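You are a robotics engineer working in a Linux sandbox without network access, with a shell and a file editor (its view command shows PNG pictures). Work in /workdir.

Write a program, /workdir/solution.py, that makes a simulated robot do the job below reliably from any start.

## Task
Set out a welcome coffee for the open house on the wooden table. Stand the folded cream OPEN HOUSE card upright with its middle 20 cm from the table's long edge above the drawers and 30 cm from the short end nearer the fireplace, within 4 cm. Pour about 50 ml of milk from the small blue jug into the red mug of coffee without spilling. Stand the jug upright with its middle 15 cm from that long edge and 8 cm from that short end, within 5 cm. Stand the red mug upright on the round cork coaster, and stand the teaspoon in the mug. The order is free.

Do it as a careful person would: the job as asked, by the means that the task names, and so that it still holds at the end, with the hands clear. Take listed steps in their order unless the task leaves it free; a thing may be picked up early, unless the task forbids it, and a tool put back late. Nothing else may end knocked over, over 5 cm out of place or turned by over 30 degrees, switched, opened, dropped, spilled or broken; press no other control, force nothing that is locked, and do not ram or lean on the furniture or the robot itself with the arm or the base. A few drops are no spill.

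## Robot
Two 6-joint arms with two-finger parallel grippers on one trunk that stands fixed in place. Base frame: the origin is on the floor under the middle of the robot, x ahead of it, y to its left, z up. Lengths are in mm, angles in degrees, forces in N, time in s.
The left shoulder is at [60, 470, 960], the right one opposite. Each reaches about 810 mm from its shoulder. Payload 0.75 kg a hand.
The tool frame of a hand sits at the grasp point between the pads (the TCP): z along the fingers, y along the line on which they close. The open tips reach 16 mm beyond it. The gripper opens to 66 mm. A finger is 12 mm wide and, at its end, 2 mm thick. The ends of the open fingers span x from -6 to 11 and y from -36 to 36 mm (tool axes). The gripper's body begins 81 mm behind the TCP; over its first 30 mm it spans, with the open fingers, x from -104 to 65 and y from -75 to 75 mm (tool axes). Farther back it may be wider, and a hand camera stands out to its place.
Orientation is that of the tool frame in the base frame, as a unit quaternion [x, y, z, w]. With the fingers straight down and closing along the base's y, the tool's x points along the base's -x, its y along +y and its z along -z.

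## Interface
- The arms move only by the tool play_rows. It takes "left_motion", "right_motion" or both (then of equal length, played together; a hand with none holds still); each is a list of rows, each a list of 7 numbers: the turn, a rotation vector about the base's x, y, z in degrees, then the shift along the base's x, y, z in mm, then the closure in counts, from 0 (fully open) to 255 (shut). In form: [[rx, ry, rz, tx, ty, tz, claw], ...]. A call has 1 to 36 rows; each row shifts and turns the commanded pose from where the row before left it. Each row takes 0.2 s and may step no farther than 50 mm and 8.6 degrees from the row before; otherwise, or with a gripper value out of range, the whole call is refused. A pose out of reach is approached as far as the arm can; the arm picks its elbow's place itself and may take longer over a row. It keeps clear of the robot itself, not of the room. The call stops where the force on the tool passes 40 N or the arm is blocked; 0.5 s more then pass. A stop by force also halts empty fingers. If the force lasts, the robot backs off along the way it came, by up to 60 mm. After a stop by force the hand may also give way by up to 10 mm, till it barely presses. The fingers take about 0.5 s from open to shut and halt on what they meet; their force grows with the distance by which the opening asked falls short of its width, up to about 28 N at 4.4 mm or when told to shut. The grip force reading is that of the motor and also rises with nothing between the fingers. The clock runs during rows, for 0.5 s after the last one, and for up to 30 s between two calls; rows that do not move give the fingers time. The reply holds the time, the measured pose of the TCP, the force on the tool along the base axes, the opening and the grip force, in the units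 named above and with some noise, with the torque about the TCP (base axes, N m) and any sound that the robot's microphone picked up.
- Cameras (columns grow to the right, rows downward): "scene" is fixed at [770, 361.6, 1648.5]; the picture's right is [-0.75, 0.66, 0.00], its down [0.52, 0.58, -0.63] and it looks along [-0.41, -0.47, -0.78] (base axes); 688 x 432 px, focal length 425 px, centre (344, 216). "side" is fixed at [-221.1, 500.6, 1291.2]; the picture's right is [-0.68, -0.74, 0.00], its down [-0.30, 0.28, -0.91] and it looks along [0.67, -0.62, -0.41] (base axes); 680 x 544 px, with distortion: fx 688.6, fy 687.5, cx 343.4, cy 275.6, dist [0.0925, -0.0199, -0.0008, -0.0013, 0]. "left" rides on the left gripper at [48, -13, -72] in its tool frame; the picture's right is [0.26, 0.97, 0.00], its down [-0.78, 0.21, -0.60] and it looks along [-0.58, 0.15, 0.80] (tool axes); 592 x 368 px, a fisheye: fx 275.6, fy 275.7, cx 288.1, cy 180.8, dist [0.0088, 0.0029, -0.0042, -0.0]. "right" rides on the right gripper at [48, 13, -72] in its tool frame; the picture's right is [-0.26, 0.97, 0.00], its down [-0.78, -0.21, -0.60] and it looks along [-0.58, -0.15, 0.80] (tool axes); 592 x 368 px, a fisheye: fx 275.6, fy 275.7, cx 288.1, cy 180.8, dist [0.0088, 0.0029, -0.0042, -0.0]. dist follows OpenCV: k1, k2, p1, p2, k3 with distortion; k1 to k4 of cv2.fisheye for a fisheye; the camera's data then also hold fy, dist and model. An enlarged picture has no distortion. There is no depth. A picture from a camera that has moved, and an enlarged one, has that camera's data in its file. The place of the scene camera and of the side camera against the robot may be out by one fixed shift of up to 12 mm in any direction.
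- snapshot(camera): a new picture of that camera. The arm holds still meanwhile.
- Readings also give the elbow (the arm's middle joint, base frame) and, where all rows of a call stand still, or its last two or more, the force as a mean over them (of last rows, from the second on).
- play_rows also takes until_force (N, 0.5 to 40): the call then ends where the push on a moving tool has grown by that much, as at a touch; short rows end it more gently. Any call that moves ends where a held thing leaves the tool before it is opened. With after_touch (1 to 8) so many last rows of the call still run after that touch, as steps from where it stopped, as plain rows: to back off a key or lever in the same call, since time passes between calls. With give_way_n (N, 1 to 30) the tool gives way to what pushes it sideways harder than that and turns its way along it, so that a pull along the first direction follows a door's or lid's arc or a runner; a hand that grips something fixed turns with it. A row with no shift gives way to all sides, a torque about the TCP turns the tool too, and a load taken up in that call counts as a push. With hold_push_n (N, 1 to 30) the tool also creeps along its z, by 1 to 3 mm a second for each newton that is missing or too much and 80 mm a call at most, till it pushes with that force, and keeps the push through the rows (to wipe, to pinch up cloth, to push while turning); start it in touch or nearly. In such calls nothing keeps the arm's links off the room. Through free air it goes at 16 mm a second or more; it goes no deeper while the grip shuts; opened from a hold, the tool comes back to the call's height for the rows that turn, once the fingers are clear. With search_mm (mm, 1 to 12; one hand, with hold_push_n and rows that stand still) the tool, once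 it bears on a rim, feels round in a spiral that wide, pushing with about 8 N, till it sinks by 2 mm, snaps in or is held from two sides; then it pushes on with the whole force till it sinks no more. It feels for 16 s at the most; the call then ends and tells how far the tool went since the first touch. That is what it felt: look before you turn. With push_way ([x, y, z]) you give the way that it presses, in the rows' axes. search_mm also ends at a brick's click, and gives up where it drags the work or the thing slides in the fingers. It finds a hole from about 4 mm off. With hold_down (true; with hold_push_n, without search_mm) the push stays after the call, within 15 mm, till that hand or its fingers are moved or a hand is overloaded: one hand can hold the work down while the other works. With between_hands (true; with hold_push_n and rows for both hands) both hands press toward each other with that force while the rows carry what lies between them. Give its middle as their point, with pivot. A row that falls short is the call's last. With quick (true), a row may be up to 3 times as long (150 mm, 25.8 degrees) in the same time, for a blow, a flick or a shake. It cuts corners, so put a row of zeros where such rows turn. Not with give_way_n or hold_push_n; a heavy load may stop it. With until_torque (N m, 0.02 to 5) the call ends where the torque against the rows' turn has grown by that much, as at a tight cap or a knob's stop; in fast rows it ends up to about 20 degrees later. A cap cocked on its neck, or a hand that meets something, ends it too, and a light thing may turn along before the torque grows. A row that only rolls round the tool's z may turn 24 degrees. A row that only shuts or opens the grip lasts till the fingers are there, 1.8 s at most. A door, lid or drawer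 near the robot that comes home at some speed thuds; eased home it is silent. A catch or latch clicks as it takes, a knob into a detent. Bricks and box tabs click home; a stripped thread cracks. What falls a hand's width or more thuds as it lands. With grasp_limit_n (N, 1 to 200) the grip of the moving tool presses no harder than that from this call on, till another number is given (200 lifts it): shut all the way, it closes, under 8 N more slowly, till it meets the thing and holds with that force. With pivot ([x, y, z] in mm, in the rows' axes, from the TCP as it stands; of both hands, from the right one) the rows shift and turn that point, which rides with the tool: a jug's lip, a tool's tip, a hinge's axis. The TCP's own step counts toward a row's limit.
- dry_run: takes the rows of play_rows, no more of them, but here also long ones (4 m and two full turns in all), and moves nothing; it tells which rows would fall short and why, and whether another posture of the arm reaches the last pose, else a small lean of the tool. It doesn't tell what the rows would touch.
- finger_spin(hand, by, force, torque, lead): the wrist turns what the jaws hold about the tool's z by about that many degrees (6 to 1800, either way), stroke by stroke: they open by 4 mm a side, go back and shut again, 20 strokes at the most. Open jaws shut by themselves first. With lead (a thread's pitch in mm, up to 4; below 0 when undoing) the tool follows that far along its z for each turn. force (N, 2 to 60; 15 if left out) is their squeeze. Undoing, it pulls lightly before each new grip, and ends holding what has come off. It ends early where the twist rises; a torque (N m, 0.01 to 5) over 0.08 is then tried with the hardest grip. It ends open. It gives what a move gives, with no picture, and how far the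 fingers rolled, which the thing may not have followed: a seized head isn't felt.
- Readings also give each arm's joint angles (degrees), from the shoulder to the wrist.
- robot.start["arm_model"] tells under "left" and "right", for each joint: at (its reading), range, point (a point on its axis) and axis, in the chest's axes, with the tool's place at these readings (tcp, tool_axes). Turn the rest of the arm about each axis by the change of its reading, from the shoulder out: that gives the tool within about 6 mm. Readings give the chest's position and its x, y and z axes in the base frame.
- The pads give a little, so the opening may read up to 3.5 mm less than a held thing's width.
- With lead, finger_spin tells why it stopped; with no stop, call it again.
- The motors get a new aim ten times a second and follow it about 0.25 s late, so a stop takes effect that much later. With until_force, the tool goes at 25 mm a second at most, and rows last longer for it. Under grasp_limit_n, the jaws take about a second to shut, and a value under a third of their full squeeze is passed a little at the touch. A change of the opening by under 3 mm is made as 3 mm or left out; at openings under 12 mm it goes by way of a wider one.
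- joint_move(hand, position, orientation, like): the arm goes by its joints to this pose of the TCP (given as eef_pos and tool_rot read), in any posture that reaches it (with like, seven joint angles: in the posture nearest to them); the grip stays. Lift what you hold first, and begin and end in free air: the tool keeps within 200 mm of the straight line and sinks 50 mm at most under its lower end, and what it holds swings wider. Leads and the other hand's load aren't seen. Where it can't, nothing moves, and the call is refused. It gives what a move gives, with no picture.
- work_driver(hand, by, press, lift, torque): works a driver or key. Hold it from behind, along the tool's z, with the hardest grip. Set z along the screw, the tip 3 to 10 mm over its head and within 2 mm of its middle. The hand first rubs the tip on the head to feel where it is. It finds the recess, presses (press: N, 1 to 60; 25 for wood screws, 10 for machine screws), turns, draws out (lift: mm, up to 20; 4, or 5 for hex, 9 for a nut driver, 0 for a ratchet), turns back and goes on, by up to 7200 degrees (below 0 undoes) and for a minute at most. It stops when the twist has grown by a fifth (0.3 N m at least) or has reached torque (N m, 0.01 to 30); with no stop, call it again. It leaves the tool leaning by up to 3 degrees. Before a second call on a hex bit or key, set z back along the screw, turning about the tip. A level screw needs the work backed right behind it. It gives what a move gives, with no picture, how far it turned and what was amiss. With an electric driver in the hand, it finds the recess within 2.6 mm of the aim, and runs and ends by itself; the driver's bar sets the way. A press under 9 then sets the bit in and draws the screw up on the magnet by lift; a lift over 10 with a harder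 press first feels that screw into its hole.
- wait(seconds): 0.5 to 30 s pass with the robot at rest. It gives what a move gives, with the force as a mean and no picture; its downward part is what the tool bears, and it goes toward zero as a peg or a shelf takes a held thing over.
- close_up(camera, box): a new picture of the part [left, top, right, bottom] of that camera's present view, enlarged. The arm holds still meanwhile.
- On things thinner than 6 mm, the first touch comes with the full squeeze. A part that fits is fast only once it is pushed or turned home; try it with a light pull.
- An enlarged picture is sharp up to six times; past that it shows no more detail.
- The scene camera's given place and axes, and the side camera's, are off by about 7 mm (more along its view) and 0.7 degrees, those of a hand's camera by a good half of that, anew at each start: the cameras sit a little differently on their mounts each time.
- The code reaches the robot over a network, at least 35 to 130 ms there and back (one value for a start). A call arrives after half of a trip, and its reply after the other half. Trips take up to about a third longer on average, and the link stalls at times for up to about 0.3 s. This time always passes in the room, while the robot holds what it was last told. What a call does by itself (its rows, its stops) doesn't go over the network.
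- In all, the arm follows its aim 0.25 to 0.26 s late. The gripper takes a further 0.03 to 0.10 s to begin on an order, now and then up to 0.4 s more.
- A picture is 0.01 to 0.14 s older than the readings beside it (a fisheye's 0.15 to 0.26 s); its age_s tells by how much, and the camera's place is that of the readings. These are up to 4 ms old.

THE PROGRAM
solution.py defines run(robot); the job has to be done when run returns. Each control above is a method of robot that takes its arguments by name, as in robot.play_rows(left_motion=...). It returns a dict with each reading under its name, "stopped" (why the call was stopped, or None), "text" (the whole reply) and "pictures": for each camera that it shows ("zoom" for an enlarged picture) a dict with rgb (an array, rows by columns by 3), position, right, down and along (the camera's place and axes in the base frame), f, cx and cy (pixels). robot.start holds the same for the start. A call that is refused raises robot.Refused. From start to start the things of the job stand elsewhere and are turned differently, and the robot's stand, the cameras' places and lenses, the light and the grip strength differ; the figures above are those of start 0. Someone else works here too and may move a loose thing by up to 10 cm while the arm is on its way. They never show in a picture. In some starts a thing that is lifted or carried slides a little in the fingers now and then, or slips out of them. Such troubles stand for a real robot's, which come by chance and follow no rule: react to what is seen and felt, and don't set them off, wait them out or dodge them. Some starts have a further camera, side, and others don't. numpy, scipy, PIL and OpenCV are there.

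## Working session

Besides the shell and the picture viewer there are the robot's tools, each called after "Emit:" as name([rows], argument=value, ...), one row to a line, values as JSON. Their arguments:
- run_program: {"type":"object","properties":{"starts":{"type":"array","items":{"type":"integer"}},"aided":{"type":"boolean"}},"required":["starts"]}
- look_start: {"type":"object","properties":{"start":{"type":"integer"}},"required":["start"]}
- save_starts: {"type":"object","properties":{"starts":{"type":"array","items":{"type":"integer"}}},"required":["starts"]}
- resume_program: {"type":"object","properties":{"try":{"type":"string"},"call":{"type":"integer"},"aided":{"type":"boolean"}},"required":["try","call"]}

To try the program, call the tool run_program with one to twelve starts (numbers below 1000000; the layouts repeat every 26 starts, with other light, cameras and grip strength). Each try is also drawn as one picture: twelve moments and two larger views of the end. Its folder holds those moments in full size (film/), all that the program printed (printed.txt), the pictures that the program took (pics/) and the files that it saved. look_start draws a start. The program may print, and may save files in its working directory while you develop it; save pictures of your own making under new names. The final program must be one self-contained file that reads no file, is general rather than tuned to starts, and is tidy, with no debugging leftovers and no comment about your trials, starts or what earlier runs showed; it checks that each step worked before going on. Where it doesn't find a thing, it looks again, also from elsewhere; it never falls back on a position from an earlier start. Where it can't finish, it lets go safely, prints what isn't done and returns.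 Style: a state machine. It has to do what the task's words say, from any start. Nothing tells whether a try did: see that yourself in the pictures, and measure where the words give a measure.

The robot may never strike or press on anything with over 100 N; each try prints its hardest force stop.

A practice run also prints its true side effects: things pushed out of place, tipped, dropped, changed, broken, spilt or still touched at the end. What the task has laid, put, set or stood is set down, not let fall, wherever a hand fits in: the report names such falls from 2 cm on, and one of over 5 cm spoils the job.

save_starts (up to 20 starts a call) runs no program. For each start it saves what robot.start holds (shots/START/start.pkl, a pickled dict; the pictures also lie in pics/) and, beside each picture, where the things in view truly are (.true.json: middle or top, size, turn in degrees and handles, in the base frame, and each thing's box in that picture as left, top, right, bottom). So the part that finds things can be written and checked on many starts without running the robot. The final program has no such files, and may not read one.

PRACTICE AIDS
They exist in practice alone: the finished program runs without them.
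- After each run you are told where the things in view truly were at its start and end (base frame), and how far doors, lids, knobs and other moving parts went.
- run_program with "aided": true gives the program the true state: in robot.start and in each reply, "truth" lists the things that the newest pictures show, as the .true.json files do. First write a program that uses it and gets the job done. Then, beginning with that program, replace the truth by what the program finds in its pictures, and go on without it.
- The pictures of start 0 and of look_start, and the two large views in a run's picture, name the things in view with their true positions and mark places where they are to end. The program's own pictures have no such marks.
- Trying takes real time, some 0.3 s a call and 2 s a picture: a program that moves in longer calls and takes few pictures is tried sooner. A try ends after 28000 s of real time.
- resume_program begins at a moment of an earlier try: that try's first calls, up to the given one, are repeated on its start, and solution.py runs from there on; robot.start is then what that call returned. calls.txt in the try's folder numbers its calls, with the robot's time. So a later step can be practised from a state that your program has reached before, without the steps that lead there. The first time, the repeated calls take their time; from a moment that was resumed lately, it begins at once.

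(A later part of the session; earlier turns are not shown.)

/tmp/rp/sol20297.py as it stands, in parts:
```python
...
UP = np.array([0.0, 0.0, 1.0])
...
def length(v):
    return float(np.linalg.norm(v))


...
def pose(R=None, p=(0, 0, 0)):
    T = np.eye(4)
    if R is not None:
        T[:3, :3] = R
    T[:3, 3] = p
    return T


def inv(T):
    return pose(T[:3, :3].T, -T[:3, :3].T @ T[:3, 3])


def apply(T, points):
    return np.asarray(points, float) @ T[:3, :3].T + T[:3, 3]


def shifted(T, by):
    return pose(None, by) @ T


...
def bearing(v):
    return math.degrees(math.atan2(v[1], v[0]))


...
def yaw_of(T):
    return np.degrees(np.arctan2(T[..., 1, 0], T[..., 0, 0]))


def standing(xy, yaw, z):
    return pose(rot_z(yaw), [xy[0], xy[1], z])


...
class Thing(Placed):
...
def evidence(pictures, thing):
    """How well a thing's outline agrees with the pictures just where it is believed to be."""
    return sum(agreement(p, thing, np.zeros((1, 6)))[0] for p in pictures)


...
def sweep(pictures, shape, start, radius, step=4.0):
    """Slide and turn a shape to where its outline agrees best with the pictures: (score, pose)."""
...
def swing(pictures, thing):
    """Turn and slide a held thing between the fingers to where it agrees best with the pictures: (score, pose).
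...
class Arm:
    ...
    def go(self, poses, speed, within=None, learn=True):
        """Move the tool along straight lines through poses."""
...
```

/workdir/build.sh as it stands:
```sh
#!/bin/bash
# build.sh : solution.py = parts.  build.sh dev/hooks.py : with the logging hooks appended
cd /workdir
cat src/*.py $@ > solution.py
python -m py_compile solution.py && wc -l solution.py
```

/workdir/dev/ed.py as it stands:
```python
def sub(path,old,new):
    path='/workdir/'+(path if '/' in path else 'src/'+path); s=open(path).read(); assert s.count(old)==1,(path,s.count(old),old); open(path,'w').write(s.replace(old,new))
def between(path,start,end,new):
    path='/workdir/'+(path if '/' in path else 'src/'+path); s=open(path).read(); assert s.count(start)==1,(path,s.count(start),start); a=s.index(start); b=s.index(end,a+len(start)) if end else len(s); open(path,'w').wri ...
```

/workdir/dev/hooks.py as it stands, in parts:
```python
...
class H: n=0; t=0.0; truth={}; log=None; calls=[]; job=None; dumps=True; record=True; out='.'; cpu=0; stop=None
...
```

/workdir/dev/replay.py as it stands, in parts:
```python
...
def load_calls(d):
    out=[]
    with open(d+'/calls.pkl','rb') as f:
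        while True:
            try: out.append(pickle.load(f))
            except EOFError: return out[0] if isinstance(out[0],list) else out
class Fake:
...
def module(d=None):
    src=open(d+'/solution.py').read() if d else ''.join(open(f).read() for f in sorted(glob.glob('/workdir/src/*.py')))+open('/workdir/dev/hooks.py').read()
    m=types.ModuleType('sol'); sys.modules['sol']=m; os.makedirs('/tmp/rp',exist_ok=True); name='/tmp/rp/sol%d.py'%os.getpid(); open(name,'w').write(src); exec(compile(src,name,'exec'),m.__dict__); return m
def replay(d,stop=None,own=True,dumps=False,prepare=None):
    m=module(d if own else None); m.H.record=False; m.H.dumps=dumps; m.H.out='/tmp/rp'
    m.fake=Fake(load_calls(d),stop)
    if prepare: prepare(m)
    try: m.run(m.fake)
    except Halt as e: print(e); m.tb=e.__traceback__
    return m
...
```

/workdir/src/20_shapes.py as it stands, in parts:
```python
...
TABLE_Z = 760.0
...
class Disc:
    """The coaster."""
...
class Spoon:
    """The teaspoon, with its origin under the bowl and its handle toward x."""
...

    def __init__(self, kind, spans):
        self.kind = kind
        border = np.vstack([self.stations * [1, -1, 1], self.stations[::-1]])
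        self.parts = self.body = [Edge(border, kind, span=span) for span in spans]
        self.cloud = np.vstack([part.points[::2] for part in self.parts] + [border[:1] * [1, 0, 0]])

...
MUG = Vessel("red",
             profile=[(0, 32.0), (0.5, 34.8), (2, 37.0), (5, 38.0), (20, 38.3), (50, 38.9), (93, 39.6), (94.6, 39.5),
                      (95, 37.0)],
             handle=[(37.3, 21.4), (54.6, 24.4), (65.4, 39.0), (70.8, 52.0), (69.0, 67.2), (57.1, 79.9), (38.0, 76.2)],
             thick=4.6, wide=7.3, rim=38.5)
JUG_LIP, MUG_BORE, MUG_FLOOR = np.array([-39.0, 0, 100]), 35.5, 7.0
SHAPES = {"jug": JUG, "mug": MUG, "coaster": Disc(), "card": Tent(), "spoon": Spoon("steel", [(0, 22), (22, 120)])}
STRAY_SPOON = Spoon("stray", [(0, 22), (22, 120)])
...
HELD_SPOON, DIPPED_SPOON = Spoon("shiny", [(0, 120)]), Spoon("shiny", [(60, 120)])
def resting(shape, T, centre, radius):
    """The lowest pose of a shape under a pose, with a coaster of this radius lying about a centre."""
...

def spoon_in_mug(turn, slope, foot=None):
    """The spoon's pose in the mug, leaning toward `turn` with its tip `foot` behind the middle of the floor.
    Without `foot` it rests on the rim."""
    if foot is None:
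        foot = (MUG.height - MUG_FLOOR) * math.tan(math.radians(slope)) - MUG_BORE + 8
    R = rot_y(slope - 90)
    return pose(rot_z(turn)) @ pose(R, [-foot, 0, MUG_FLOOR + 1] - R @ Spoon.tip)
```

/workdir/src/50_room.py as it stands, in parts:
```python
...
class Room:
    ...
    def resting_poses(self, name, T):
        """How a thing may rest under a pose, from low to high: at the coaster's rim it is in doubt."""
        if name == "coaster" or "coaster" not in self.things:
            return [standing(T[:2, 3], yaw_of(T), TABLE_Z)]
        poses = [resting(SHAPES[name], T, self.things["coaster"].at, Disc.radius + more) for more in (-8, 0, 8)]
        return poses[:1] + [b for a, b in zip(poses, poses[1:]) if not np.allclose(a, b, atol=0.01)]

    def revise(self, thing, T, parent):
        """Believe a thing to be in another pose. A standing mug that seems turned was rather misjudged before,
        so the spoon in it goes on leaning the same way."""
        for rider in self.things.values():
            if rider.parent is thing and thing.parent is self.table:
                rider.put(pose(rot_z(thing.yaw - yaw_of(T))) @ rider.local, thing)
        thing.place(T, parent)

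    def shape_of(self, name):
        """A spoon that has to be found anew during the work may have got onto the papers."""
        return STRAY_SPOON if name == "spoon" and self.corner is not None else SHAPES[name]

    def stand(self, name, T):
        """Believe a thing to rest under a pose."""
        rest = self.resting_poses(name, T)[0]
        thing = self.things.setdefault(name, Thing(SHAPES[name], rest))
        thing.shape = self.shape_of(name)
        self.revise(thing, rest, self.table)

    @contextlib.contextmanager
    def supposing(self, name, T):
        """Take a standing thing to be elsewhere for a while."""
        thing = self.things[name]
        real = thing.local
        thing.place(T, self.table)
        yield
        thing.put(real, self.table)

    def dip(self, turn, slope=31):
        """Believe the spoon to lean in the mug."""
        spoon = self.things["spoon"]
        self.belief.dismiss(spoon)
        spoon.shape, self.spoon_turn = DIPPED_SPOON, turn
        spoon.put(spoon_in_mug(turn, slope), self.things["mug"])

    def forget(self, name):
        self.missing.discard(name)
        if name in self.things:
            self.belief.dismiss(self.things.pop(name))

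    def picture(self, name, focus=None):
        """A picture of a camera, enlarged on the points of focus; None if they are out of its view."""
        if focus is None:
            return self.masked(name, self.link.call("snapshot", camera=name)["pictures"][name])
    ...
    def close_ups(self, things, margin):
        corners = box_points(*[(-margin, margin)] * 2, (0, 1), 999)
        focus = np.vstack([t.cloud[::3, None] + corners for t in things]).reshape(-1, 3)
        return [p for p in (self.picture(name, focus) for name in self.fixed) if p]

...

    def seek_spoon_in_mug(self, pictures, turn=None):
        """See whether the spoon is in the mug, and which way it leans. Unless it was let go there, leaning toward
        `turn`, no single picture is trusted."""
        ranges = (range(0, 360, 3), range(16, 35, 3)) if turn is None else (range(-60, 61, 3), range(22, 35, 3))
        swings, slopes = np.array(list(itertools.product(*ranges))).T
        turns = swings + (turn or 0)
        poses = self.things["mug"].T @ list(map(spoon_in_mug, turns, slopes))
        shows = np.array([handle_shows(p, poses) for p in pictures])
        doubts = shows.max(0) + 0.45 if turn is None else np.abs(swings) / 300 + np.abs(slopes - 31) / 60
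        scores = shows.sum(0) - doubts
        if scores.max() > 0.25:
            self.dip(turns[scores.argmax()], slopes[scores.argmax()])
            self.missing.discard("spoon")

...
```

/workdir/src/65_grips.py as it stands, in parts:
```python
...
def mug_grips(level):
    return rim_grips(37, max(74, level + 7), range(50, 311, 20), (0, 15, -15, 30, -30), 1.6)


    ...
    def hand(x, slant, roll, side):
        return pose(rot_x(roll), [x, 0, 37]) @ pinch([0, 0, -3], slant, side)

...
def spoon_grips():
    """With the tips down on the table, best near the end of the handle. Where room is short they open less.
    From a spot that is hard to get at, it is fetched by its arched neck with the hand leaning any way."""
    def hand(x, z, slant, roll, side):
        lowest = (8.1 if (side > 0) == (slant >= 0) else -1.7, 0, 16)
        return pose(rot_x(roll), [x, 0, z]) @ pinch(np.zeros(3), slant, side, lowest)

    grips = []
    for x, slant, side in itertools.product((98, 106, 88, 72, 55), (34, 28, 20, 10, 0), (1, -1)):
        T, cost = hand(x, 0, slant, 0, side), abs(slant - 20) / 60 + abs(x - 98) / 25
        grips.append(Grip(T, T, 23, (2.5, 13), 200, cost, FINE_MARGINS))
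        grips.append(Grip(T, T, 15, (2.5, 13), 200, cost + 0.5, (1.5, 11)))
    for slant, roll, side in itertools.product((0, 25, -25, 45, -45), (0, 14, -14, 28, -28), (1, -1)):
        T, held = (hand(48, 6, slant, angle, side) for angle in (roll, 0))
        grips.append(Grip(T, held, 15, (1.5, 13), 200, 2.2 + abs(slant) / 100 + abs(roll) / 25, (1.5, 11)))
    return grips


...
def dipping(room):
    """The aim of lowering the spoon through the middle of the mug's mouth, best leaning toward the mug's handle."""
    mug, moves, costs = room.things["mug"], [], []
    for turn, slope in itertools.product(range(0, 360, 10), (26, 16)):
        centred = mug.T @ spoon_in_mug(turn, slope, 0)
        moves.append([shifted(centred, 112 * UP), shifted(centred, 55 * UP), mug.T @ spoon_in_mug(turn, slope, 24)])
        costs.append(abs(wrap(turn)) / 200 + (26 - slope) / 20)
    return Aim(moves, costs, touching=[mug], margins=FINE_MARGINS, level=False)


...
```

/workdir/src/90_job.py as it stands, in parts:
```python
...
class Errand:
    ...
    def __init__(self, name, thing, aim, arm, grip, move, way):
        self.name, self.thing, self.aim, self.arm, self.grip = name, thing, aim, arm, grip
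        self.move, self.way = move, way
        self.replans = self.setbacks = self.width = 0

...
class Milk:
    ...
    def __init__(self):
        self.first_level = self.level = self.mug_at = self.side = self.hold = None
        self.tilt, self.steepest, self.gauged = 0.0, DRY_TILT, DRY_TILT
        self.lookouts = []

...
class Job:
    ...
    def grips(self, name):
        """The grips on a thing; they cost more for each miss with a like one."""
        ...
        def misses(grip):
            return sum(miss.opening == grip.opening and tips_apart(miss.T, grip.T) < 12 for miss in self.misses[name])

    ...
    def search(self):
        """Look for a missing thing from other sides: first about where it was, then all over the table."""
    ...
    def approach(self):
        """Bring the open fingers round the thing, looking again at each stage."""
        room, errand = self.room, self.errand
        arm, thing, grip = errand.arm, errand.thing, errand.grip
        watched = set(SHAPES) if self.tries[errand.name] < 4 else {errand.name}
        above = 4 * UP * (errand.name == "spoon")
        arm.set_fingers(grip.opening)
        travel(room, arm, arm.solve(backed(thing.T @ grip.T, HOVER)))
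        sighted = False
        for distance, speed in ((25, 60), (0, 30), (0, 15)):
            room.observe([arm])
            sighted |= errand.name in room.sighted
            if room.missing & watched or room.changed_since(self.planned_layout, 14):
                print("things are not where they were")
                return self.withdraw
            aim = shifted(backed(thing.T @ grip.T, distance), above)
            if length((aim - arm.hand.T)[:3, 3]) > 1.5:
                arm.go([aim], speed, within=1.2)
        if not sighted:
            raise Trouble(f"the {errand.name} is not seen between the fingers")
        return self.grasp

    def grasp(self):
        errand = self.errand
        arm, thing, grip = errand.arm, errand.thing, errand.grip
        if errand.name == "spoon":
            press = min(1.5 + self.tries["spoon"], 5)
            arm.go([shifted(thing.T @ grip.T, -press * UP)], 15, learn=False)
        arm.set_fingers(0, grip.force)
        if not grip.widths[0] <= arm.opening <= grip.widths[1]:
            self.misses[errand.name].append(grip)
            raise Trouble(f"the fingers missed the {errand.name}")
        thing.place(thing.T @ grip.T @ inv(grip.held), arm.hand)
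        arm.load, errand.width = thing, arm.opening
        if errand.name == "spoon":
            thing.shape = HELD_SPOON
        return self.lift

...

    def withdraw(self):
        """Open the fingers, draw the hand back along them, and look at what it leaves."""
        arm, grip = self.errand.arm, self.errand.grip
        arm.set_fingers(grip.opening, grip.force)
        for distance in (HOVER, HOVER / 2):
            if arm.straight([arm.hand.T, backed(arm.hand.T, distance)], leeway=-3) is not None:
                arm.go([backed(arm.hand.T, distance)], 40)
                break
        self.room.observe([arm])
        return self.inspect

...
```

View /tmp/x.png

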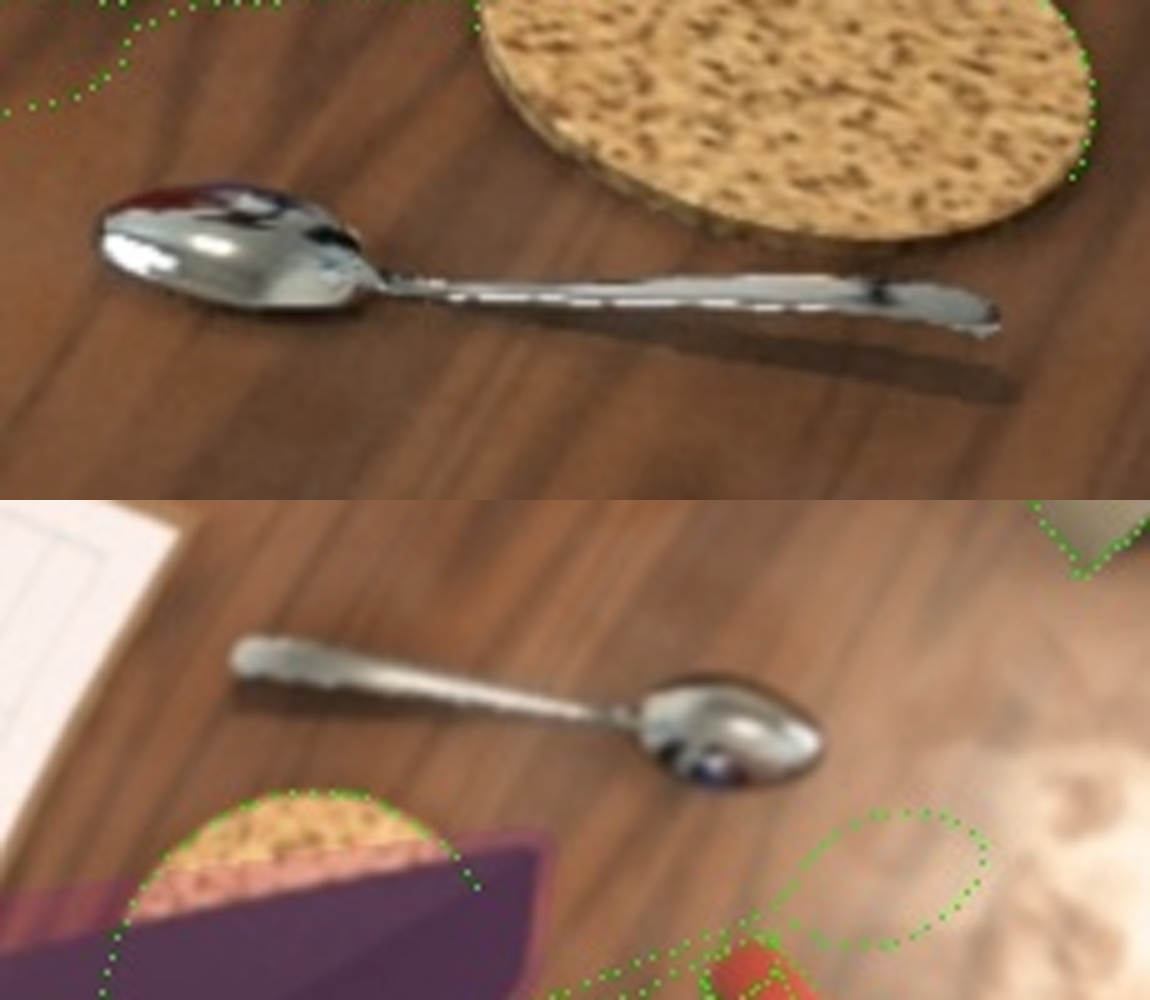

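```bash
cd /workdir && sed -n 1,260p src/30_vision.py
```

```text
# ----------------------------------------------------------------------------
# Vision: outlines of the shapes are laid over the pictures and fitted to edges.
# ----------------------------------------------------------------------------

class Thing(Placed):
    def __init__(self, shape, guess, parent=None):
        super().__init__(guess, parent)
        self.shape = shape

    def place(self, T, parent):
        self.put(inv(parent.T) @ T, parent)

    @property
    def yaw(self):
        return yaw_of(self.T)

    @property
    def cloud(self):
        return apply(self.T, self.shape.cloud)

    def gap(self, points):
        return self.shape.gap(apply(inv(self.T), points))

    def hides(self, points, eye):
        """Which of the points lie behind this thing."""
        back = inv(self.T)
        p, eye = apply(back, points), apply(back, eye)
        way = unit(eye - p)
        nearest = ((self.shape.middle - p) * way).sum(-1, keepdims=True)
        farthest = np.linalg.norm(eye - p, axis=-1, keepdims=True)
        depth = np.clip(nearest + np.linspace(-1, 1, 15) * self.shape.extent, 4, farthest)
        return self.shape.bulk(p[:, None] + way[:, None] * depth[..., None]).min(1, initial=99) < 0.5

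    def outline(self, eye, parts=None):
        """Each part with the points and outward normals of its visible outline. That of a handle counts only
        where it stands well out from the body's."""
        T = self.T
        local = apply(inv(T), eye)
        for part in parts or self.shape.parts:
            p, n = part.outline(local)
            depth = np.arange(-90, 91, 6.0) if isinstance(part, Skin) else np.arange(6, 91, 6.0)
            ray = (p + 1.5 * n)[:, None] + unit(local - p)[:, None] * depth[:, None]
            clear = 5 if part not in self.shape.body else 0 if isinstance(part, Skin) else -2
            keep = self.shape.bulk(ray).min(1) > clear
            if keep.any():
                yield part, apply(T, p[keep]), n[keep] @ T[:3, :3].T


def camera_pose(data):
    u, _, v = np.linalg.svd(np.column_stack([data["right"], data["down"], data["along"]]))
    return pose(u @ v, data["position"])


class Picture:
    """A picture, its lens and the estimated place of its camera."""

    def __init__(self, data, camera):
        self.camera = camera
        self.rgb = cv2.GaussianBlur(np.asarray(data["rgb"], np.float32), (0, 0), 0.6)
        self.focal = np.array([data["f"], data.get("fy", data["f"])], float)
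        self.centre = np.array([data["cx"], data["cy"]], float)
        self.model, self.dist = data.get("model"), data.get("dist")
        self.free = np.zeros(self.rgb.shape[:2], np.float32)
        self.free[3:-3, 3:-3] = 1
        if self.model == "fisheye":
            v, u = np.indices(self.free.shape)
            self.free[np.hypot(u - self.centre[0], v - self.centre[1]) > 1.08 * self.focal[0]] = 0
        self.tints = {}
        self.refresh()

    def refresh(self):
        self.T = self.camera.T
        self.eye = self.T[:3, 3]

    def project(self, points):
        q = (np.asarray(points, float) - self.eye) @ self.T[:3, :3]
        if self.model == "fisheye":
            r = np.maximum(np.hypot(q[..., 0], q[..., 1]), 1e-9)
            angle = np.arctan2(r, q[..., 2])
            bent = angle * np.polyval([*self.dist[::-1], 1], np.minimum(angle, 1.3) ** 2)
            xy = q[..., :2] * (bent / r)[..., None]
        else:
            xy = np.clip(q[..., :2] / np.maximum(q[..., 2:], 1e-3), -20, 20)
            if self.model:
                k1, k2, p1, p2, k3 = self.dist
                x, y = xy[..., 0], xy[..., 1]
                r2 = np.minimum(x * x + y * y, 1.0)
                gain = np.polyval([k3, k2, k1, 1], r2)
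                xy = np.stack([x * gain + 2 * p1 * x * y + p2 * (r2 + 2 * x * x),
                               y * gain + 2 * p2 * x * y + p1 * (r2 + 2 * y * y)], -1)
        return xy * self.focal + self.centre

    def pixel_size(self, points):
        return np.linalg.norm(np.asarray(points) - self.eye, axis=-1) / self.focal[0]

    def hide(self, clouds):
        """Leave out what lies behind these convex bodies."""
        for cloud in clouds:
            ahead = cloud[(cloud - self.eye) @ self.T[:3, 2] > 10]
            if len(ahead) > 2:
                hull = cv2.convexHull(np.round(self.project(ahead)).astype(np.int32))
                cv2.fillConvexPoly(self.free, hull, 0)
                cv2.polylines(self.free, [hull], True, 0, 5)

    def read(self, layer, pixels):
        """Values of a layer of the picture at an array of pixels."""
        flat = pixels.reshape(-1, 2).astype(np.float32)
        padded = np.zeros((len(flat) // 1024 + 1, 1024, 2), np.float32)
        padded.reshape(-1, 2)[:len(flat)] = flat
        values = cv2.remap(layer, padded, None, cv2.INTER_LINEAR)
        return values.reshape(-1, *layer.shape[2:])[:len(flat)].reshape(pixels.shape[:-1] + layer.shape[2:])

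    def likeness(self, kind, points):
        """The tint at points of the room, and whether they are in view."""
        if kind not in self.tints:
            self.tints[kind] = cv2.GaussianBlur(tint(self.rgb, kind), (0, 0), 0.7)
        pixels = self.project(points)
        return self.read(self.tints[kind], pixels), self.read(self.free, pixels) > 0.99

    def parted(self, kind, inside, outside):
        """The contrast between pairs of points on the two sides of an outline; zero where they are out of view."""
        if kind in METALS:
            pixels = self.project(np.stack([inside, outside]))
            return contrast(*self.read(self.rgb, pixels), kind) * (self.read(self.free, pixels) > 0.99).all(0)
        like, seen = self.likeness(kind, np.stack([inside, outside]))
        return (like[0] - like[1]) * seen.all(0)

    def edges(self, kind, points, normals, reach):
        """How far along its normal, within reach (mm), each outline point meets the edge of its colour."""
        size = self.pixel_size(points)
        step = np.maximum(size / 2, reach / 24)[:, None]
        ticks = np.arange(-32, 33)
        pixels = self.project(points[:, None] + normals[:, None] * (step * ticks)[..., None])
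        rgb, free = self.read(self.rgb, pixels), self.read(self.free, pixels) > 0.99
        offsets = step * ticks[4:-4]
        limit = np.maximum(reach, 2 * size)[:, None]
        drop = contrast(rgb[:, :-8], rgb[:, 8:], kind) * (free[:, :-8] & free[:, 8:] & (np.abs(offsets) <= limit))
        rows = np.arange(len(points))
        best = np.argmax(drop * (1 - 0.4 * (offsets / limit) ** 2), axis=1)
        slope = np.linalg.norm(rgb[:, 2:-6] - rgb[:, 6:-2], axis=-1) * (np.abs(np.arange(57) - best[:, None]) <= 4)
        peak = np.maximum(slope - 0.65 * slope.max(1, keepdims=True), 0) + 1e-9
        return (peak * offsets).sum(1) / peak.sum(1), drop[rows, best] > 0.22, free[:, 28] & free[:, 36]


def agreement(picture, thing, twists, parts=None, slack=2.2):
    """How well the outline parts the thing's colour from the ground, with the thing moved by each of
    many twists about the base's origin. A handle that is seen counts for more than one that is hidden."""
    total, count = np.zeros(len(twists)), 0
    for part, p, n in thing.outline(picture.eye, parts):
        share = len(p)
        keep = np.linspace(0, share - 1, min(share, max(50, 4000 // len(twists)))).astype(int)
        p, n = p[keep], n[keep] * np.maximum(slack, 1.3 * picture.pixel_size(p[keep]))[:, None]
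        moved = p + twists[:, None, 3:]
        if twists[:, :3].any():
            moved = moved + np.cross(np.radians(twists[:, None, :3]), p)
        total += share * picture.parted(part.kind, moved - n, moved + n).mean(1)
        count += share * (1 if part in thing.shape.body else 0.4)
    return total / max(count, 1)


def evidence(pictures, thing):
    """How well a thing's outline agrees with the pictures just where it is believed to be."""
    return sum(agreement(p, thing, np.zeros((1, 6)))[0] for p in pictures)


def slides(radius, step):
    grid = square_grid(radius, step)
    return np.hstack([0 * grid, grid])


def sweep(pictures, shape, start, radius, step=4.0):
    """Slide and turn a shape to where its outline agrees best with the pictures: (score, pose)."""
    tried = slides(radius, step)
    if isinstance(shape, (Vessel, Disc)):
        scores = sum(agreement(p, Thing(shape, start), tried, shape.body, 0.7 * step) for p in pictures)
        start = twisted(start, tried[scores.argmax()])
        tried = slides(2, 2)
    best = -np.inf, None
    for angle in np.arange(0, shape.turns or 1, shape.turn_step):
        trial = Thing(shape, start @ pose(rot_z(angle)))
        scores = sum(agreement(p, trial, tried) for p in pictures)
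        if scores.max() > best[0]:
            best = scores.max(), twisted(trial.T, tried[scores.argmax()])
    return best


def search(pictures, shape, around, radius, tries=4):
    """The likeliest place of a shape on the level through `around`: (score, pose)."""
    step = 4.0
    spots = square_grid(radius, step) + around
    side = math.isqrt(len(spots))
    ring = np.round(circle(1.8 * shape.radius / step, 0, 10)[:, :2]).astype(int)
    blobs = np.zeros((side, side), np.float32)
    for picture in pictures:
        pixels = picture.project(spots + shape.middle).reshape(side, side, 2)
        rgb = cv2.GaussianBlur(picture.read(picture.rgb, pixels), (0, 0), 0.2 * shape.radius / step)
        apart = np.array([contrast(rgb, np.roll(rgb, shift, (0, 1)), shape.kind) for shift in ring])
        blobs += (apart.mean(0) - 0.5 * apart.std(0)) * picture.read(picture.free, pixels)
    blobs = cv2.GaussianBlur(blobs, (0, 0), 0.55 * shape.radius / step)
    peaks = np.flatnonzero((blobs == cv2.dilate(blobs, np.ones((9, 9)))) & (blobs > 0.03))
    found = [sweep(pictures, shape, pose(None, spots[k]), shape.blob_error)
             for k in peaks[np.argsort(-blobs.ravel()[peaks])][:tries]]
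    return max(found, key=first, default=(-np.inf, None))


def swing(pictures, thing):
    """Turn and slide a held thing between the fingers to where it agrees best with the pictures: (score, pose).
    A vessel may also sag, and slide farther."""
    hand, heavy = thing.parent.T, isinstance(thing.shape, Vessel)
    across = (square_grid(15, 3.0) if heavy else square_grid(8, 2.0))[:, [0, 2, 1]] @ hand[:3, :3].T
    tried, best = np.hstack([0 * across, across]), (-np.inf, None)
    for angle, sag in itertools.product(range(-36, 37, 2), range(-12, 13, 6) if heavy else [0]):
        trial = Thing(thing.shape, hand @ pose(rot_y(angle) @ rot_x(sag)) @ thing.local)
        scores = sum(agreement(p, trial, tried) for p in pictures)
        scores -= 0.006 * np.linalg.norm(across, axis=1) + 0.002 * abs(angle) + 0.004 * abs(sag)
        if scores.max() > best[0]:
            best = scores.max(), twisted(trial.T, tried[scores.argmax()])
    return best


def align(belief, picture, things, cov):
    """Try places for a camera that is known only roughly (cov: of its twist), and take the one that agrees best."""
    cov = cov + 1e-6 * np.eye(6)
    random = np.random.default_rng(0)
    best, root = np.zeros(6), np.linalg.cholesky(cov)
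    picture.refresh()
    for scale, count in ((1.3, 1200), (0.6, 400), (0.3, 300), (0.15, 200)):
        twists = np.vstack([best, best + scale * random.standard_normal((count, 6)) @ root.T])
        scores = sum(agreement(picture, t, -twists, slack=1.5 + 2.5 * scale) for t in things)
        scores -= 0.008 * (np.linalg.solve(root, twists.T) ** 2).sum(0)
        best = twists[scores.argmax()]
    own = picture.camera
    while own not in belief.blocks:
        own = own.parent
    own.value = own.value + np.linalg.solve(own.lever(), best)
    picture.refresh()


def adjust(belief, pictures, things, reaches=(7, 5, 3.5, 2.5, 1.8, 1.5), blockers=()):
    """Fit the belief's values to the edges in the pictures. Returns the covariance after the fit and,
    by thing, picture and part, the shares of the outline that met an edge and that were in view."""
    prior = np.linalg.inv(belief.cov)
    for reach in reaches:
        shares = [np.zeros((len(pictures), len(thing.shape.parts), 2)) for thing in things]
        found = [(np.zeros((0, len(prior))), *np.zeros((3, 0)))]
        levers = [belief.lever(thing) for thing in things]
        for i, picture in enumerate(pictures):
            picture.refresh()
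            own = belief.lever(picture.camera)
            for j, thing in enumerate(things):
                outline = list(thing.outline(picture.eye))
                whole = sum(len(p) for _, p, _ in outline)
                for part, p, n in outline:
                    count = max(len(p), 40 if isinstance(part, Skin) else 15)
                    keep = picture.read(picture.free, picture.project(p)) > 0.99
                    for other in blockers:
                        if other is not thing and keep.any():
                            keep[keep] = ~other.hides(p[keep], picture.eye)
                    if not keep.any():
                        continue
```

```bash
cd /workdir && rm -rf /tmp/src_044 && cp -r src /tmp/src_044 && grep -n "STRAY_SPOON\|HELD_SPOON\|Spoon\.\(tip\|end\)\|resting_poses\|shape_of\|\.stand(\|spoon_grips" src/*.py dev/hooks.py dev/droptest.py | cut -c1-190; sed -n 1,40p dev/replay.py
```

```text
src/20_shapes.py:253:STRAY_SPOON = Spoon("stray", [(0, 22), (22, 120)])
src/20_shapes.py:255:HELD_SPOON, DIPPED_SPOON = Spoon("shiny", [(0, 120)]), Spoon("shiny", [(60, 120)])
src/20_shapes.py:275:    return pose(rot_z(turn)) @ pose(R, [-foot, 0, MUG_FLOOR + 1] - R @ Spoon.tip)
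src/50_room.py:72:    def resting_poses(self, name, T):
src/50_room.py:87:    def shape_of(self, name):
src/50_room.py:89:        return STRAY_SPOON if name == "spoon" and self.corner is not None else SHAPES[name]
src/50_room.py:93:        rest = self.resting_poses(name, T)[0]
src/50_room.py:95:        thing.shape = self.shape_of(name)
src/50_room.py:176:            _, T = search(pictures, self.shape_of(name), np.array([450, 0, TABLE_Z]), 500, tries=6)
src/50_room.py:178:                self.stand(name, T)
src/50_room.py:200:            at_rest = LEANING if lean(thing.T) > 1 or thing.shape is STRAY_SPOON else ON_TABLE
src/50_room.py:204:        least = [0.75 * (t.shape is STRAY_SPOON and name in self.missing) for name, t in things.items()]
src/50_room.py:257:            rests = self.resting_poses(name, max(found, key=first)[1])
src/65_grips.py:55:def spoon_grips():
src/90_job.py:89:        kinds = {"spoon": spoon_grips, "card": card_grips, "jug": jug_grips,
src/90_job.py:144:            best = min(spoon_grips(), key=lambda grip: grip.cost)
src/90_job.py:146:            costs = costs + room.beyond_free_area(np.array([apply(T, Spoon.end) for T in poses])) / 15
src/90_job.py:228:        return self.room.resting_poses(self.errand.name, self.errand.thing.T)[-1]
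src/90_job.py:426:            thing.shape = HELD_SPOON
src/90_job.py:520:            room.stand(errand.name, errand.thing.T)
src/90_job.py:527:        tip = apply(self.errand.thing.T, Spoon.tip) - self.room.things["mug"].at
dev/droptest.py:7:    say('DROP',_D['n'],how,'after tries',job.tries['spoon'],'ends at',job.room.measures(apply(job.errand.thing.T,[Spoon.tip,Spoon.end])).ravel(),'low %.0f'%(job.errand.thin
dev/droptest.py:35:    t=job.errand.thing; say('  grasp lean %.1f z'%lean(t.T),apply(t.T,[[0,0,0],[110,0,0]])[:,2]-TABLE_Z,'truth',{k:H.truth.get('teaspoon',{}).get(k) for k in('centre','til
"""replay a recorded try offline: replay(dir, stop) -> module with H.job; solution = current src (+hooks) or the run's own"""
import pickle, types, sys, glob, os, cv2, numpy as np
class Halt(Exception): pass
class Refused(Exception): pass
def unpack(r):
    r=dict(r); r['pictures']={c:{**d,'rgb':cv2.imdecode(d['rgb'],1)} for c,d in r['pictures'].items()}; return r
def load_calls(d):
    out=[]
    with open(d+'/calls.pkl','rb') as f:
        while True:
            try: out.append(pickle.load(f))
            except EOFError: return out[0] if isinstance(out[0],list) else out
class Fake:
    Refused=Refused
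    def __init__(s,calls,stop): s.calls=calls; s.k=0; s.stop=stop; s.start=unpack(calls[0][2])
    def __getattr__(s,control):
        def call(**a):
            if s.k+1>=len(s.calls) or s.stop is not None and s.k>=s.stop: raise Halt('stop at %d'%s.k)
            c,args,reply=s.calls[s.k+1]
            if c!=control or args.get('camera')!=a.get('camera'): raise Halt('diverged at %d: %s %s, recorded %s %s'%(s.k+1,control,a.get('camera'),c,args.get('camera')))
            s.k+=1
            if isinstance(reply,str): raise Refused(reply)
            return unpack(reply)
        return call
def module(d=None):
    src=open(d+'/solution.py').read() if d else ''.join(open(f).read() for f in sorted(glob.glob('/workdir/src/*.py')))+open('/workdir/dev/hooks.py').read()
    m=types.ModuleType('sol'); sys.modules['sol']=m; os.makedirs('/tmp/rp',exist_ok=True); name='/tmp/rp/sol%d.py'%os.getpid(); open(name,'w').write(src); exec(compile(src,name,'exec'),m.__dict__); return m
def replay(d,stop=None,own=True,dumps=False,prepare=None):
    m=module(d if own else None); m.H.record=False; m.H.dumps=dumps; m.H.out='/tmp/rp'
    m.fake=Fake(load_calls(d),stop)
    if prepare: prepare(m)
    try: m.run(m.fake)
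    except Halt as e: print(e); m.tb=e.__traceback__
    return m
def frames(m):
    tb=m.tb; out={}
    while tb: out[tb.tb_frame.f_code.co_name]=tb.tb_frame.f_locals; tb=tb.tb_next
    return out
```

```bash
cd /workdir/dev && cat > t_tmp.py <<'EOF'
from ed import *
sub('20_shapes.py','''    def __init__(self, kind, spans):
        self.kind = kind
        border''','''    def __init__(self, kind, spans, overturned=False):
        self.kind, self.overturned = kind, overturned
        if overturned:
            # It rests on the tip of its bowl and on its neck.
            x, half, edge = self.stations.T
            self.stations = np.column_stack([x, half, 12.9 + 0.049 * x - edge])
            self.feet = self.stations * [1, 0, 1] - 0.7 * UP
            self.tip = self.stations[0] * [1, 0, 1]
        border''')
sub('20_shapes.py','''STRAY_SPOON = Spoon("stray", [(0, 22), (22, 120)])
''','''# A spoon that has fallen may have got onto the papers, or turned over.
STRAY_SPOONS = [Spoon("stray", [(0, 22), (22, 120)], overturned) for overturned in (False, True)]
''')
sub('20_shapes.py','''HELD_SPOON, DIPPED_SPOON = Spoon("shiny", [(0, 120)]), Spoon("shiny", [(60, 120)])
''','''HELD_SPOONS = [Spoon("shiny", [(0, 120)], overturned) for overturned in (False, True)]
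DIPPED_SPOON = Spoon("shiny", [(60, 120)])
''')
between('50_room.py','    def resting_poses(self, name, T):','        return poses[:1]','''    def resting_poses(self, shape, T):
        """How a shape may rest under a pose, from low to high: at the coaster's rim it is in doubt."""
        if isinstance(shape, Disc) or "coaster" not in self.things:
            return [standing(T[:2, 3], yaw_of(T), TABLE_Z)]
        poses = [resting(shape, T, self.things["coaster"].at, Disc.radius + more) for more in (-8, 0, 8)]
''')
between('50_room.py','    def shape_of(self, name):','    @contextlib.contextmanager','''    def stand(self, name, shape, T):
        """Believe a thing to rest under a pose."""
        rest = self.resting_poses(shape, T)[0]
        thing = self.things.setdefault(name, Thing(shape, rest))
        thing.shape = shape
        self.revise(thing, rest, self.table)

''')
sub('50_room.py','''            _, T = search(pictures, self.shape_of(name), np.array([450, 0, TABLE_Z]), 500, tries=6)
            if T is not None:
                self.stand(name, T)
''','''            shapes = STRAY_SPOONS if name == "spoon" and self.corner is not None else [SHAPES[name]]
            found = [(*search(pictures, shape, np.array([450, 0, TABLE_Z]), 500, tries=6), shape) for shape in shapes]
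            _, T, shape = max(found, key=first)
            if T is not None:
                self.stand(name, shape, T)
''')
sub('50_room.py','thing.shape is STRAY_SPOON else','thing.shape in STRAY_SPOONS else')
sub('50_room.py','t.shape is STRAY_SPOON and','t.shape in STRAY_SPOONS and')
between('50_room.py','''        thing = self.things[name]
        if thing.parent is self.table:
            pictures = pictures + self.close_ups([thing], 130)''','    def seek_spoon_in_mug','''        thing = self.things[name]
        if thing.parent is self.table:
            pictures = pictures + self.close_ups([thing], 130)
            shapes = STRAY_SPOONS if thing.shape in STRAY_SPOONS else [thing.shape]
            score, T, shape = max(((*self.seek_near(pictures, shape, thing.T), shape) for shape in shapes), key=first)
        else:
            score, T, shape = *swing(pictures, thing), thing.shape
        half_hidden = thing.parent is self.table and any(arm.load for arm in self.arms)
        if score < evidence(pictures, thing) + (0.2 if half_hidden else 0.03):
            return False
        thing.shape = shape
        self.revise(thing, T, thing.parent)
        return True

    def seek_near(self, pictures, shape, T):
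        """The likeliest way for a shape to rest not far from a pose: (score, pose)."""
        level = standing(T[:2, 3], yaw_of(T), TABLE_Z)
        _, found = max(search(pictures, shape, level[:3, 3], 200), sweep(pictures, shape, level, 12), key=first)
        return max((sweep(pictures, shape, rest, 12) for rest in self.resting_poses(shape, found)), key=first)

''')
sub('65_grips.py','def spoon_grips():','def spoon_grips(overturned):')
sub('65_grips.py','hand(48, 6, slant, angle, side)','hand(48, 0 if overturned else 6, slant, angle, side)')
sub('65_grips.py','''    mug, moves, costs = room.things["mug"], [], []
    for turn, slope in itertools.product(range(0, 360, 10), (26, 16)):
        centred = mug.T @ spoon_in_mug(turn, slope, 0)
        moves.append([shifted(centred, 112 * UP), shifted(centred, 55 * UP), mug.T @ spoon_in_mug(turn, slope, 24)])
''','''    mug, tip, moves, costs = room.things["mug"], room.things["spoon"].shape.tip, [], []
    for turn, slope in itertools.product(range(0, 360, 10), (26, 16)):
        centred, leaning = (mug.T @ spoon_in_mug(turn, slope, foot, tip) for foot in (0, 24))
        moves.append([shifted(centred, 112 * UP), shifted(centred, 55 * UP), leaning])
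''')
sub('20_shapes.py','def spoon_in_mug(turn, slope, foot=None):','def spoon_in_mug(turn, slope, foot=None, tip=Spoon.tip):')
sub('20_shapes.py','- R @ Spoon.tip)','- R @ tip)')
sub('90_job.py','''        kinds = {"spoon": spoon_grips, "card": card_grips, "jug": jug_grips,
                 "mug": functools.partial(mug_grips, self.milk.level or 0)}
''','''        kinds = {"spoon": lambda: spoon_grips(self.room.things["spoon"].shape.overturned),
                 "mug": lambda: mug_grips(self.milk.level or 0), "card": card_grips, "jug": jug_grips}
''')
sub('90_job.py','best = min(spoon_grips(), key=lambda grip: grip.cost)','best = min(self.grips(name), key=lambda grip: grip.cost)')
sub('90_job.py','resting_poses(self.errand.name, self.errand.thing.T)','resting_poses(self.errand.thing.shape, self.errand.thing.T)')
sub('90_job.py','thing.shape = HELD_SPOON\n','thing.shape = HELD_SPOONS[thing.shape.overturned]\n')
sub('90_job.py','''            press = min(1.5 + self.tries["spoon"], 5)
            arm.go([shifted(thing.T @ grip.T, -press * UP)], 15, learn=False)
''','''            sunk = max(0, TABLE_Z - apply(thing.T, thing.shape.feet)[:, 2].min())
            press = 2.5 + min(len(self.misses["spoon"]), 2) - sunk
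            arm.go([shifted(thing.T @ grip.T, -press * UP)], 15, learn=False)
''')
between('90_job.py','''        room, errand = self.room, self.errand
        errand.arm.load, self.milk.tilt = None, 0.0''','    def withdraw(self):','''        room, name, thing = self.room, self.errand.name, self.errand.thing
        self.errand.arm.load, self.milk.tilt = None, 0.0
        if self.is_spoon_in_mug():
            room.dip(bearing((inv(room.things["mug"].T) @ thing.T)[:3, 0]))
        else:
            room.stand(name, STRAY_SPOONS[thing.shape.overturned] if name == "spoon" else thing.shape, thing.T)
        room.missing.add(name)
        return self.withdraw

    def is_spoon_in_mug(self):
        if self.errand.name != "spoon":
            return False
        spoon = self.errand.thing
        tip = apply(spoon.T, spoon.shape.tip) - self.room.things["mug"].at
        return length(tip[:2]) < MUG_BORE + 3 and tip[2] < MUG.height - 15

''')
EOF
python t_tmp.py && cd .. && ./build.sh && awk 'length>120' src/*.py; diff /tmp/src_044/50_room.py src/50_room.py | head -120; grep -n "stand(\|seek" dev/hooks.py | cut -c1-200; cat dev/ed.py
```

```text
2489 solution.py
72,74c72,74
<     def resting_poses(self, name, T):
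<         """How a thing may rest under a pose, from low to high: at the coaster's rim it is in doubt."""
<         if name == "coaster" or "coaster" not in self.things:
---
>     def resting_poses(self, shape, T):
>         """How a shape may rest under a pose, from low to high: at the coaster's rim it is in doubt."""
>         if isinstance(shape, Disc) or "coaster" not in self.things:
76c76
<         poses = [resting(SHAPES[name], T, self.things["coaster"].at, Disc.radius + more) for more in (-8, 0, 8)]
---
>         poses = [resting(shape, T, self.things["coaster"].at, Disc.radius + more) for more in (-8, 0, 8)]
87,91c87
<     def shape_of(self, name):
<         """A spoon that has to be found anew during the work may have got onto the papers."""
<         return STRAY_SPOON if name == "spoon" and self.corner is not None else SHAPES[name]
< 
<     def stand(self, name, T):
---
>     def stand(self, name, shape, T):
93,95c89,91
<         rest = self.resting_poses(name, T)[0]
<         thing = self.things.setdefault(name, Thing(SHAPES[name], rest))
<         thing.shape = self.shape_of(name)
---
>         rest = self.resting_poses(shape, T)[0]
>         thing = self.things.setdefault(name, Thing(shape, rest))
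>         thing.shape = shape
176c172,174
<             _, T = search(pictures, self.shape_of(name), np.array([450, 0, TABLE_Z]), 500, tries=6)
---
>             shapes = STRAY_SPOONS if name == "spoon" and self.corner is not None else [SHAPES[name]]
>             found = [(*search(pictures, shape, np.array([450, 0, TABLE_Z]), 500, tries=6), shape) for shape in shapes]
>             _, T, shape = max(found, key=first)
178c176
<                 self.stand(name, T)
---
>                 self.stand(name, shape, T)
200c198
<             at_rest = LEANING if lean(thing.T) > 1 or thing.shape is STRAY_SPOON else ON_TABLE
---
>             at_rest = LEANING if lean(thing.T) > 1 or thing.shape in STRAY_SPOONS else ON_TABLE
204c202
<         least = [0.75 * (t.shape is STRAY_SPOON and name in self.missing) for name, t in things.items()]
---
>         least = [0.75 * (t.shape in STRAY_SPOONS and name in self.missing) for name, t in things.items()]
255,258c253,254
<             level = standing(thing.at, thing.yaw, TABLE_Z)
<             found = [search(pictures, thing.shape, level[:3, 3], 200), sweep(pictures, thing.shape, level, 12)]
<             rests = self.resting_poses(name, max(found, key=first)[1])
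<             score, T = max((sweep(pictures, thing.shape, rest, 12) for rest in rests), key=first)
---
>             shapes = STRAY_SPOONS if thing.shape in STRAY_SPOONS else [thing.shape]
>             score, T, shape = max(((*self.seek_near(pictures, shape, thing.T), shape) for shape in shapes), key=first)
260c256
<             score, T = swing(pictures, thing)
---
>             score, T, shape = *swing(pictures, thing), thing.shape
263a260
>         thing.shape = shape
265a263,268
> 
>     def seek_near(self, pictures, shape, T):
>         """The likeliest way for a shape to rest not far from a pose: (score, pose)."""
>         level = standing(T[:2, 3], yaw_of(T), TABLE_Z)
>         _, found = max(search(pictures, shape, level[:3, 3], 200), sweep(pictures, shape, level, 12), key=first)
>         return max((sweep(pictures, shape, rest, 12) for rest in self.resting_poses(shape, found)), key=first)
90:@_wrap(Room,'seek')
93:    say('  seek',name,r,'%.2f -> %.2f'%(s0,sum(agreement(p,t,np.zeros((1,6)))[0] for p in pictures)),twist_between(T,t.T),'lean %.1f z %.1f'%(lean(t.T),t.at[2]-TABLE_Z)); return r
94:@_wrap(Room,'seek_spoon_in_mug')
def sub(path,old,new):
    path='/workdir/'+(path if '/' in path else 'src/'+path); s=open(path).read(); assert s.count(old)==1,(path,s.count(old),old); open(path,'w').write(s.replace(old,new))
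def between(path,start,end,new):
    path='/workdir/'+(path if '/' in path else 'src/'+path); s=open(path).read(); assert s.count(start)==1,(path,s.count(start),start); a=s.index(start); b=s.index(end,a+len(start)) if end else len(s); open(path,'w').write(s[:a]+new+s[b:])
```

```bash
cd /workdir/dev && cat > t_560.py <<'EOF'
import sys,os,shutil,subprocess,replay
os.makedirs('/tmp/cur',exist_ok=True)
subprocess.run('cat /workdir/src/*.py /workdir/dev/hooks.py /workdir/dev/droptest.py > /tmp/cur/solution.py',shell=True)
run,stop=sys.argv[1],int(sys.argv[2])
m=replay.module('/tmp/cur'); m.H.record=False; m.H.dumps=True; m.H.out='/tmp/rp'
m.fake=replay.Fake(replay.load_calls('/workdir/runs/'+run),stop)
try: m.run(m.fake)
except replay.Halt as e: print(e)
t=m.H.job.room.things['spoon']; print(t.shape.overturned,t.shape.kind,m.H.job.room.missing)
EOF
time python t_560.py 044_start561 170; awk '/DROP 1/{f=1} f' /tmp/rp/log.txt | grep -v 'go [0-9]* calls\|fingers' | cut -c1-230
```

```text
test drop on its way after 1 tries
carry: let fall
test drop on its way after 2 tries
carry: let fall
diverged at 161: play_rows None, recorded close_up scene
True stray set()
[103   175] DROP 1 on its way after tries 1 ends at [291.4 236.9 173.6 161.5] low 143
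[104   177] REPLY play_rows None [('heard', 'thud')] 
[105   178] TROUBLE let fall
[105   178] == recover spoon cpu 40
[105   178] == release spoon cpu 40
[105   178] == withdraw spoon cpu 40
[111   184]   fit car+:1.5/1.5,1.0/1.0,1.5/1.5,1.0/1.0 coa+:1.9/2.1 jug+:1.4/1.8,2.0/2.0 mug+:1.3/2.0,1.8/2.0,0.5/0.5 spo+:1.6/3.0,1.6/2.1
[111   184]   obs l  car(-1 -1 1) coa(1 -2 0) jug(2 1 -0) mug(1 -0 1) spo(4 -3 -1) hand [-0.1  0.   0.2 -0.1 -0.9  0.6]  
[111   184] == inspect spoon cpu 40
[114   187]   fit car+:0.8/0.8,1.0/1.0,0.9/0.9,1.0/1.0 coa+:1.2/1.3 jug+:1.4/1.8,2.0/2.0 mug+:1.3/2.0,1.8/2.0,0.5/0.5 spo+:1.1/2.0,0.9/1.2
[114   187]   obs   car(-1 -1 1) coa(1 -2 0) jug(2 1 -0) mug(1 0 1) spo(2 -5 -1) hand  
[114   187] == choose  cpu 41
[114   187]   errand spoon left aim hand lean 20 at [95.9  0.  17.8] leeway 31 move 0 0 s
[114   187] == approach spoon cpu 41
[120   193]   fit car+:1.2/1.2,1.0/1.0,1.2/1.2,1.0/1.0 coa+:2.0/2.1 jug+:1.0/1.4,1.1/1.1 mug+:1.3/2.0,1.8/2.0,0.8/0.8 spo+:1.5/2.5,1.9/2.2
[120   193]   obs l  car(-1 -1 1) coa(1 -2 0) jug(2 1 -0) mug(1 0 -0) spo(0 -4 -3) hand [-0.1  0.   0.   0.5 -0.6 -0.7]  
[127   199]   fit car+:0.9/0.9,1.0/1.0,0.9/0.9,1.0/1.0 coa+:1.7/1.9 jug+:0.9/1.3,1.0/1.0 mug+:1.2/2.0,1.7/1.9,0.7/0.7 spo+:1.4/1.9,1.8/2.0
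[127   199]   obs l  car(-1 -1 1) coa(1 -2 0) jug(1 1 -0) mug(1 0 0) spo(0 -4 -2) hand [-0.   0.  -0.1  0.6 -0.6 -0.5]  
[135   206]   fit car+:0.8/0.8,1.0/1.0,0.9/0.9,1.0/1.0 coa+:1.4/1.6 jug+:0.7/1.1,0.6/0.6 mug+:1.2/1.9,1.7/1.9,0.5/0.5 spo+:1.1/1.6,1.6/1.7
[135   206]   obs l  car(-1 -1 1) coa(1 -2 0) jug(1 1 -0) mug(1 0 0) spo(1 -4 -3) hand [ 0.  -0.2 -0.3  0.2 -0.7 -0.3]  
[135   206]   grasp lean 6.7 z [0.4 7.3] truth {'centre': [495.0, 283.0, 771.0], 'tilt': 26, 'foot_top_z': [755.0, 787.0]} ends [287.1 240.7 173.  159.9]
[135   206] == grasp spoon cpu 43
[137   210] == lift spoon cpu 43
[143   214]   fit car+:0.9/0.9,1.0/1.0,1.0/1.0,1.0/1.0 coa+:1.6/1.8 jug+:1.0/1.3,1.0/1.0 mug+:1.2/2.0,1.8/2.0,0.5/0.5 spo+:0.6/1.1
[143   214]   obs l  car(-1 -1 1) coa(2 -1 0) jug(1 1 -0) mug(1 0 1) hand [ 0.   0.2  0.   0.5 -0.7 -0.3]  HELD spoon slid [ 2.1 -0.7 -0.1  1.6 -0.8  2.7] lean 5.0 low 15.5 w 1.5 tips 6.6 
[143   214] == carry spoon cpu 43
[145   222] DROP 2 on its way after tries 2 ends at [ 65.6 276.6 149.6 186.4] low 144
[147   226] TROUBLE let fall
[147   226] == recover spoon cpu 43
[147   226] == release spoon cpu 43
[147   226] == withdraw spoon cpu 43
[153   232]   fit car+:1.4/1.4,1.0/1.0,1.4/1.4,1.0/1.0 coa+:1.7/1.9 jug+:2.2/2.7,2.1/2.1 mug+:1.8/2.7,2.2/2.4,1.1/1.5 spo!:0.0/1.6,0.1/2.3
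[155   232]   seek spoon True 0.07 -> 1.91 [-4.5 -0.2 -2.3 44.  20.  -0.5] lean 0.0 z -0.0
[157   232]   fit car+:1.4/1.4,1.0/1.0,1.4/1.4,1.0/1.0 coa+:1.7/1.9 jug+:2.2/2.7,2.1/2.1 mug+:1.8/2.7,2.2/2.4,1.1/1.5 spo+:1.2/2.0,2.2/2.4
[157   232]   obs l  car(-1 -1 1) coa(1 -1 0) jug(2 1 -0) mug(1 0 -1) spo(-0 -1 -0) hand [ 0.3 -0.2  0.1  0.4  0.1 -0.4]  
[157   232] == inspect spoon cpu 51
[160   243]   fit car+:0.8/0.8,1.0/1.0,0.9/0.9,1.0/1.0 coa+:1.2/1.3 jug+:1.4/1.8,2.0/2.0 mug+:1.3/2.0,1.7/2.0,0.5/0.5 spo+:0.7/1.0,1.3/1.4
[160   243]   obs   car(-1 -1 1) coa(1 -1 0) jug(2 1 -0) mug(1 0 -0) spo(0 -1 0) hand  
[160   243] == choose  cpu 51
[160   243]   errand spoon left aim hand lean 20 at [95.9  0.  17.8] leeway 23 move 0 0 s
[160   243] == approach spoon cpu 52
[160   243] END poured 0.0 card[105.4 398.6] coaster[192.4 178.9] jug[71.9 78.7] mug[ 41.3 188.1] spoon[132.5 278.6]
real	0m43.521s
user	0m51.302s
sys	0m1.070s
```

```bash
cd /workdir && ./build.sh dev/hooks.py dev/droptest.py
```

```text
2671 solution.py
```

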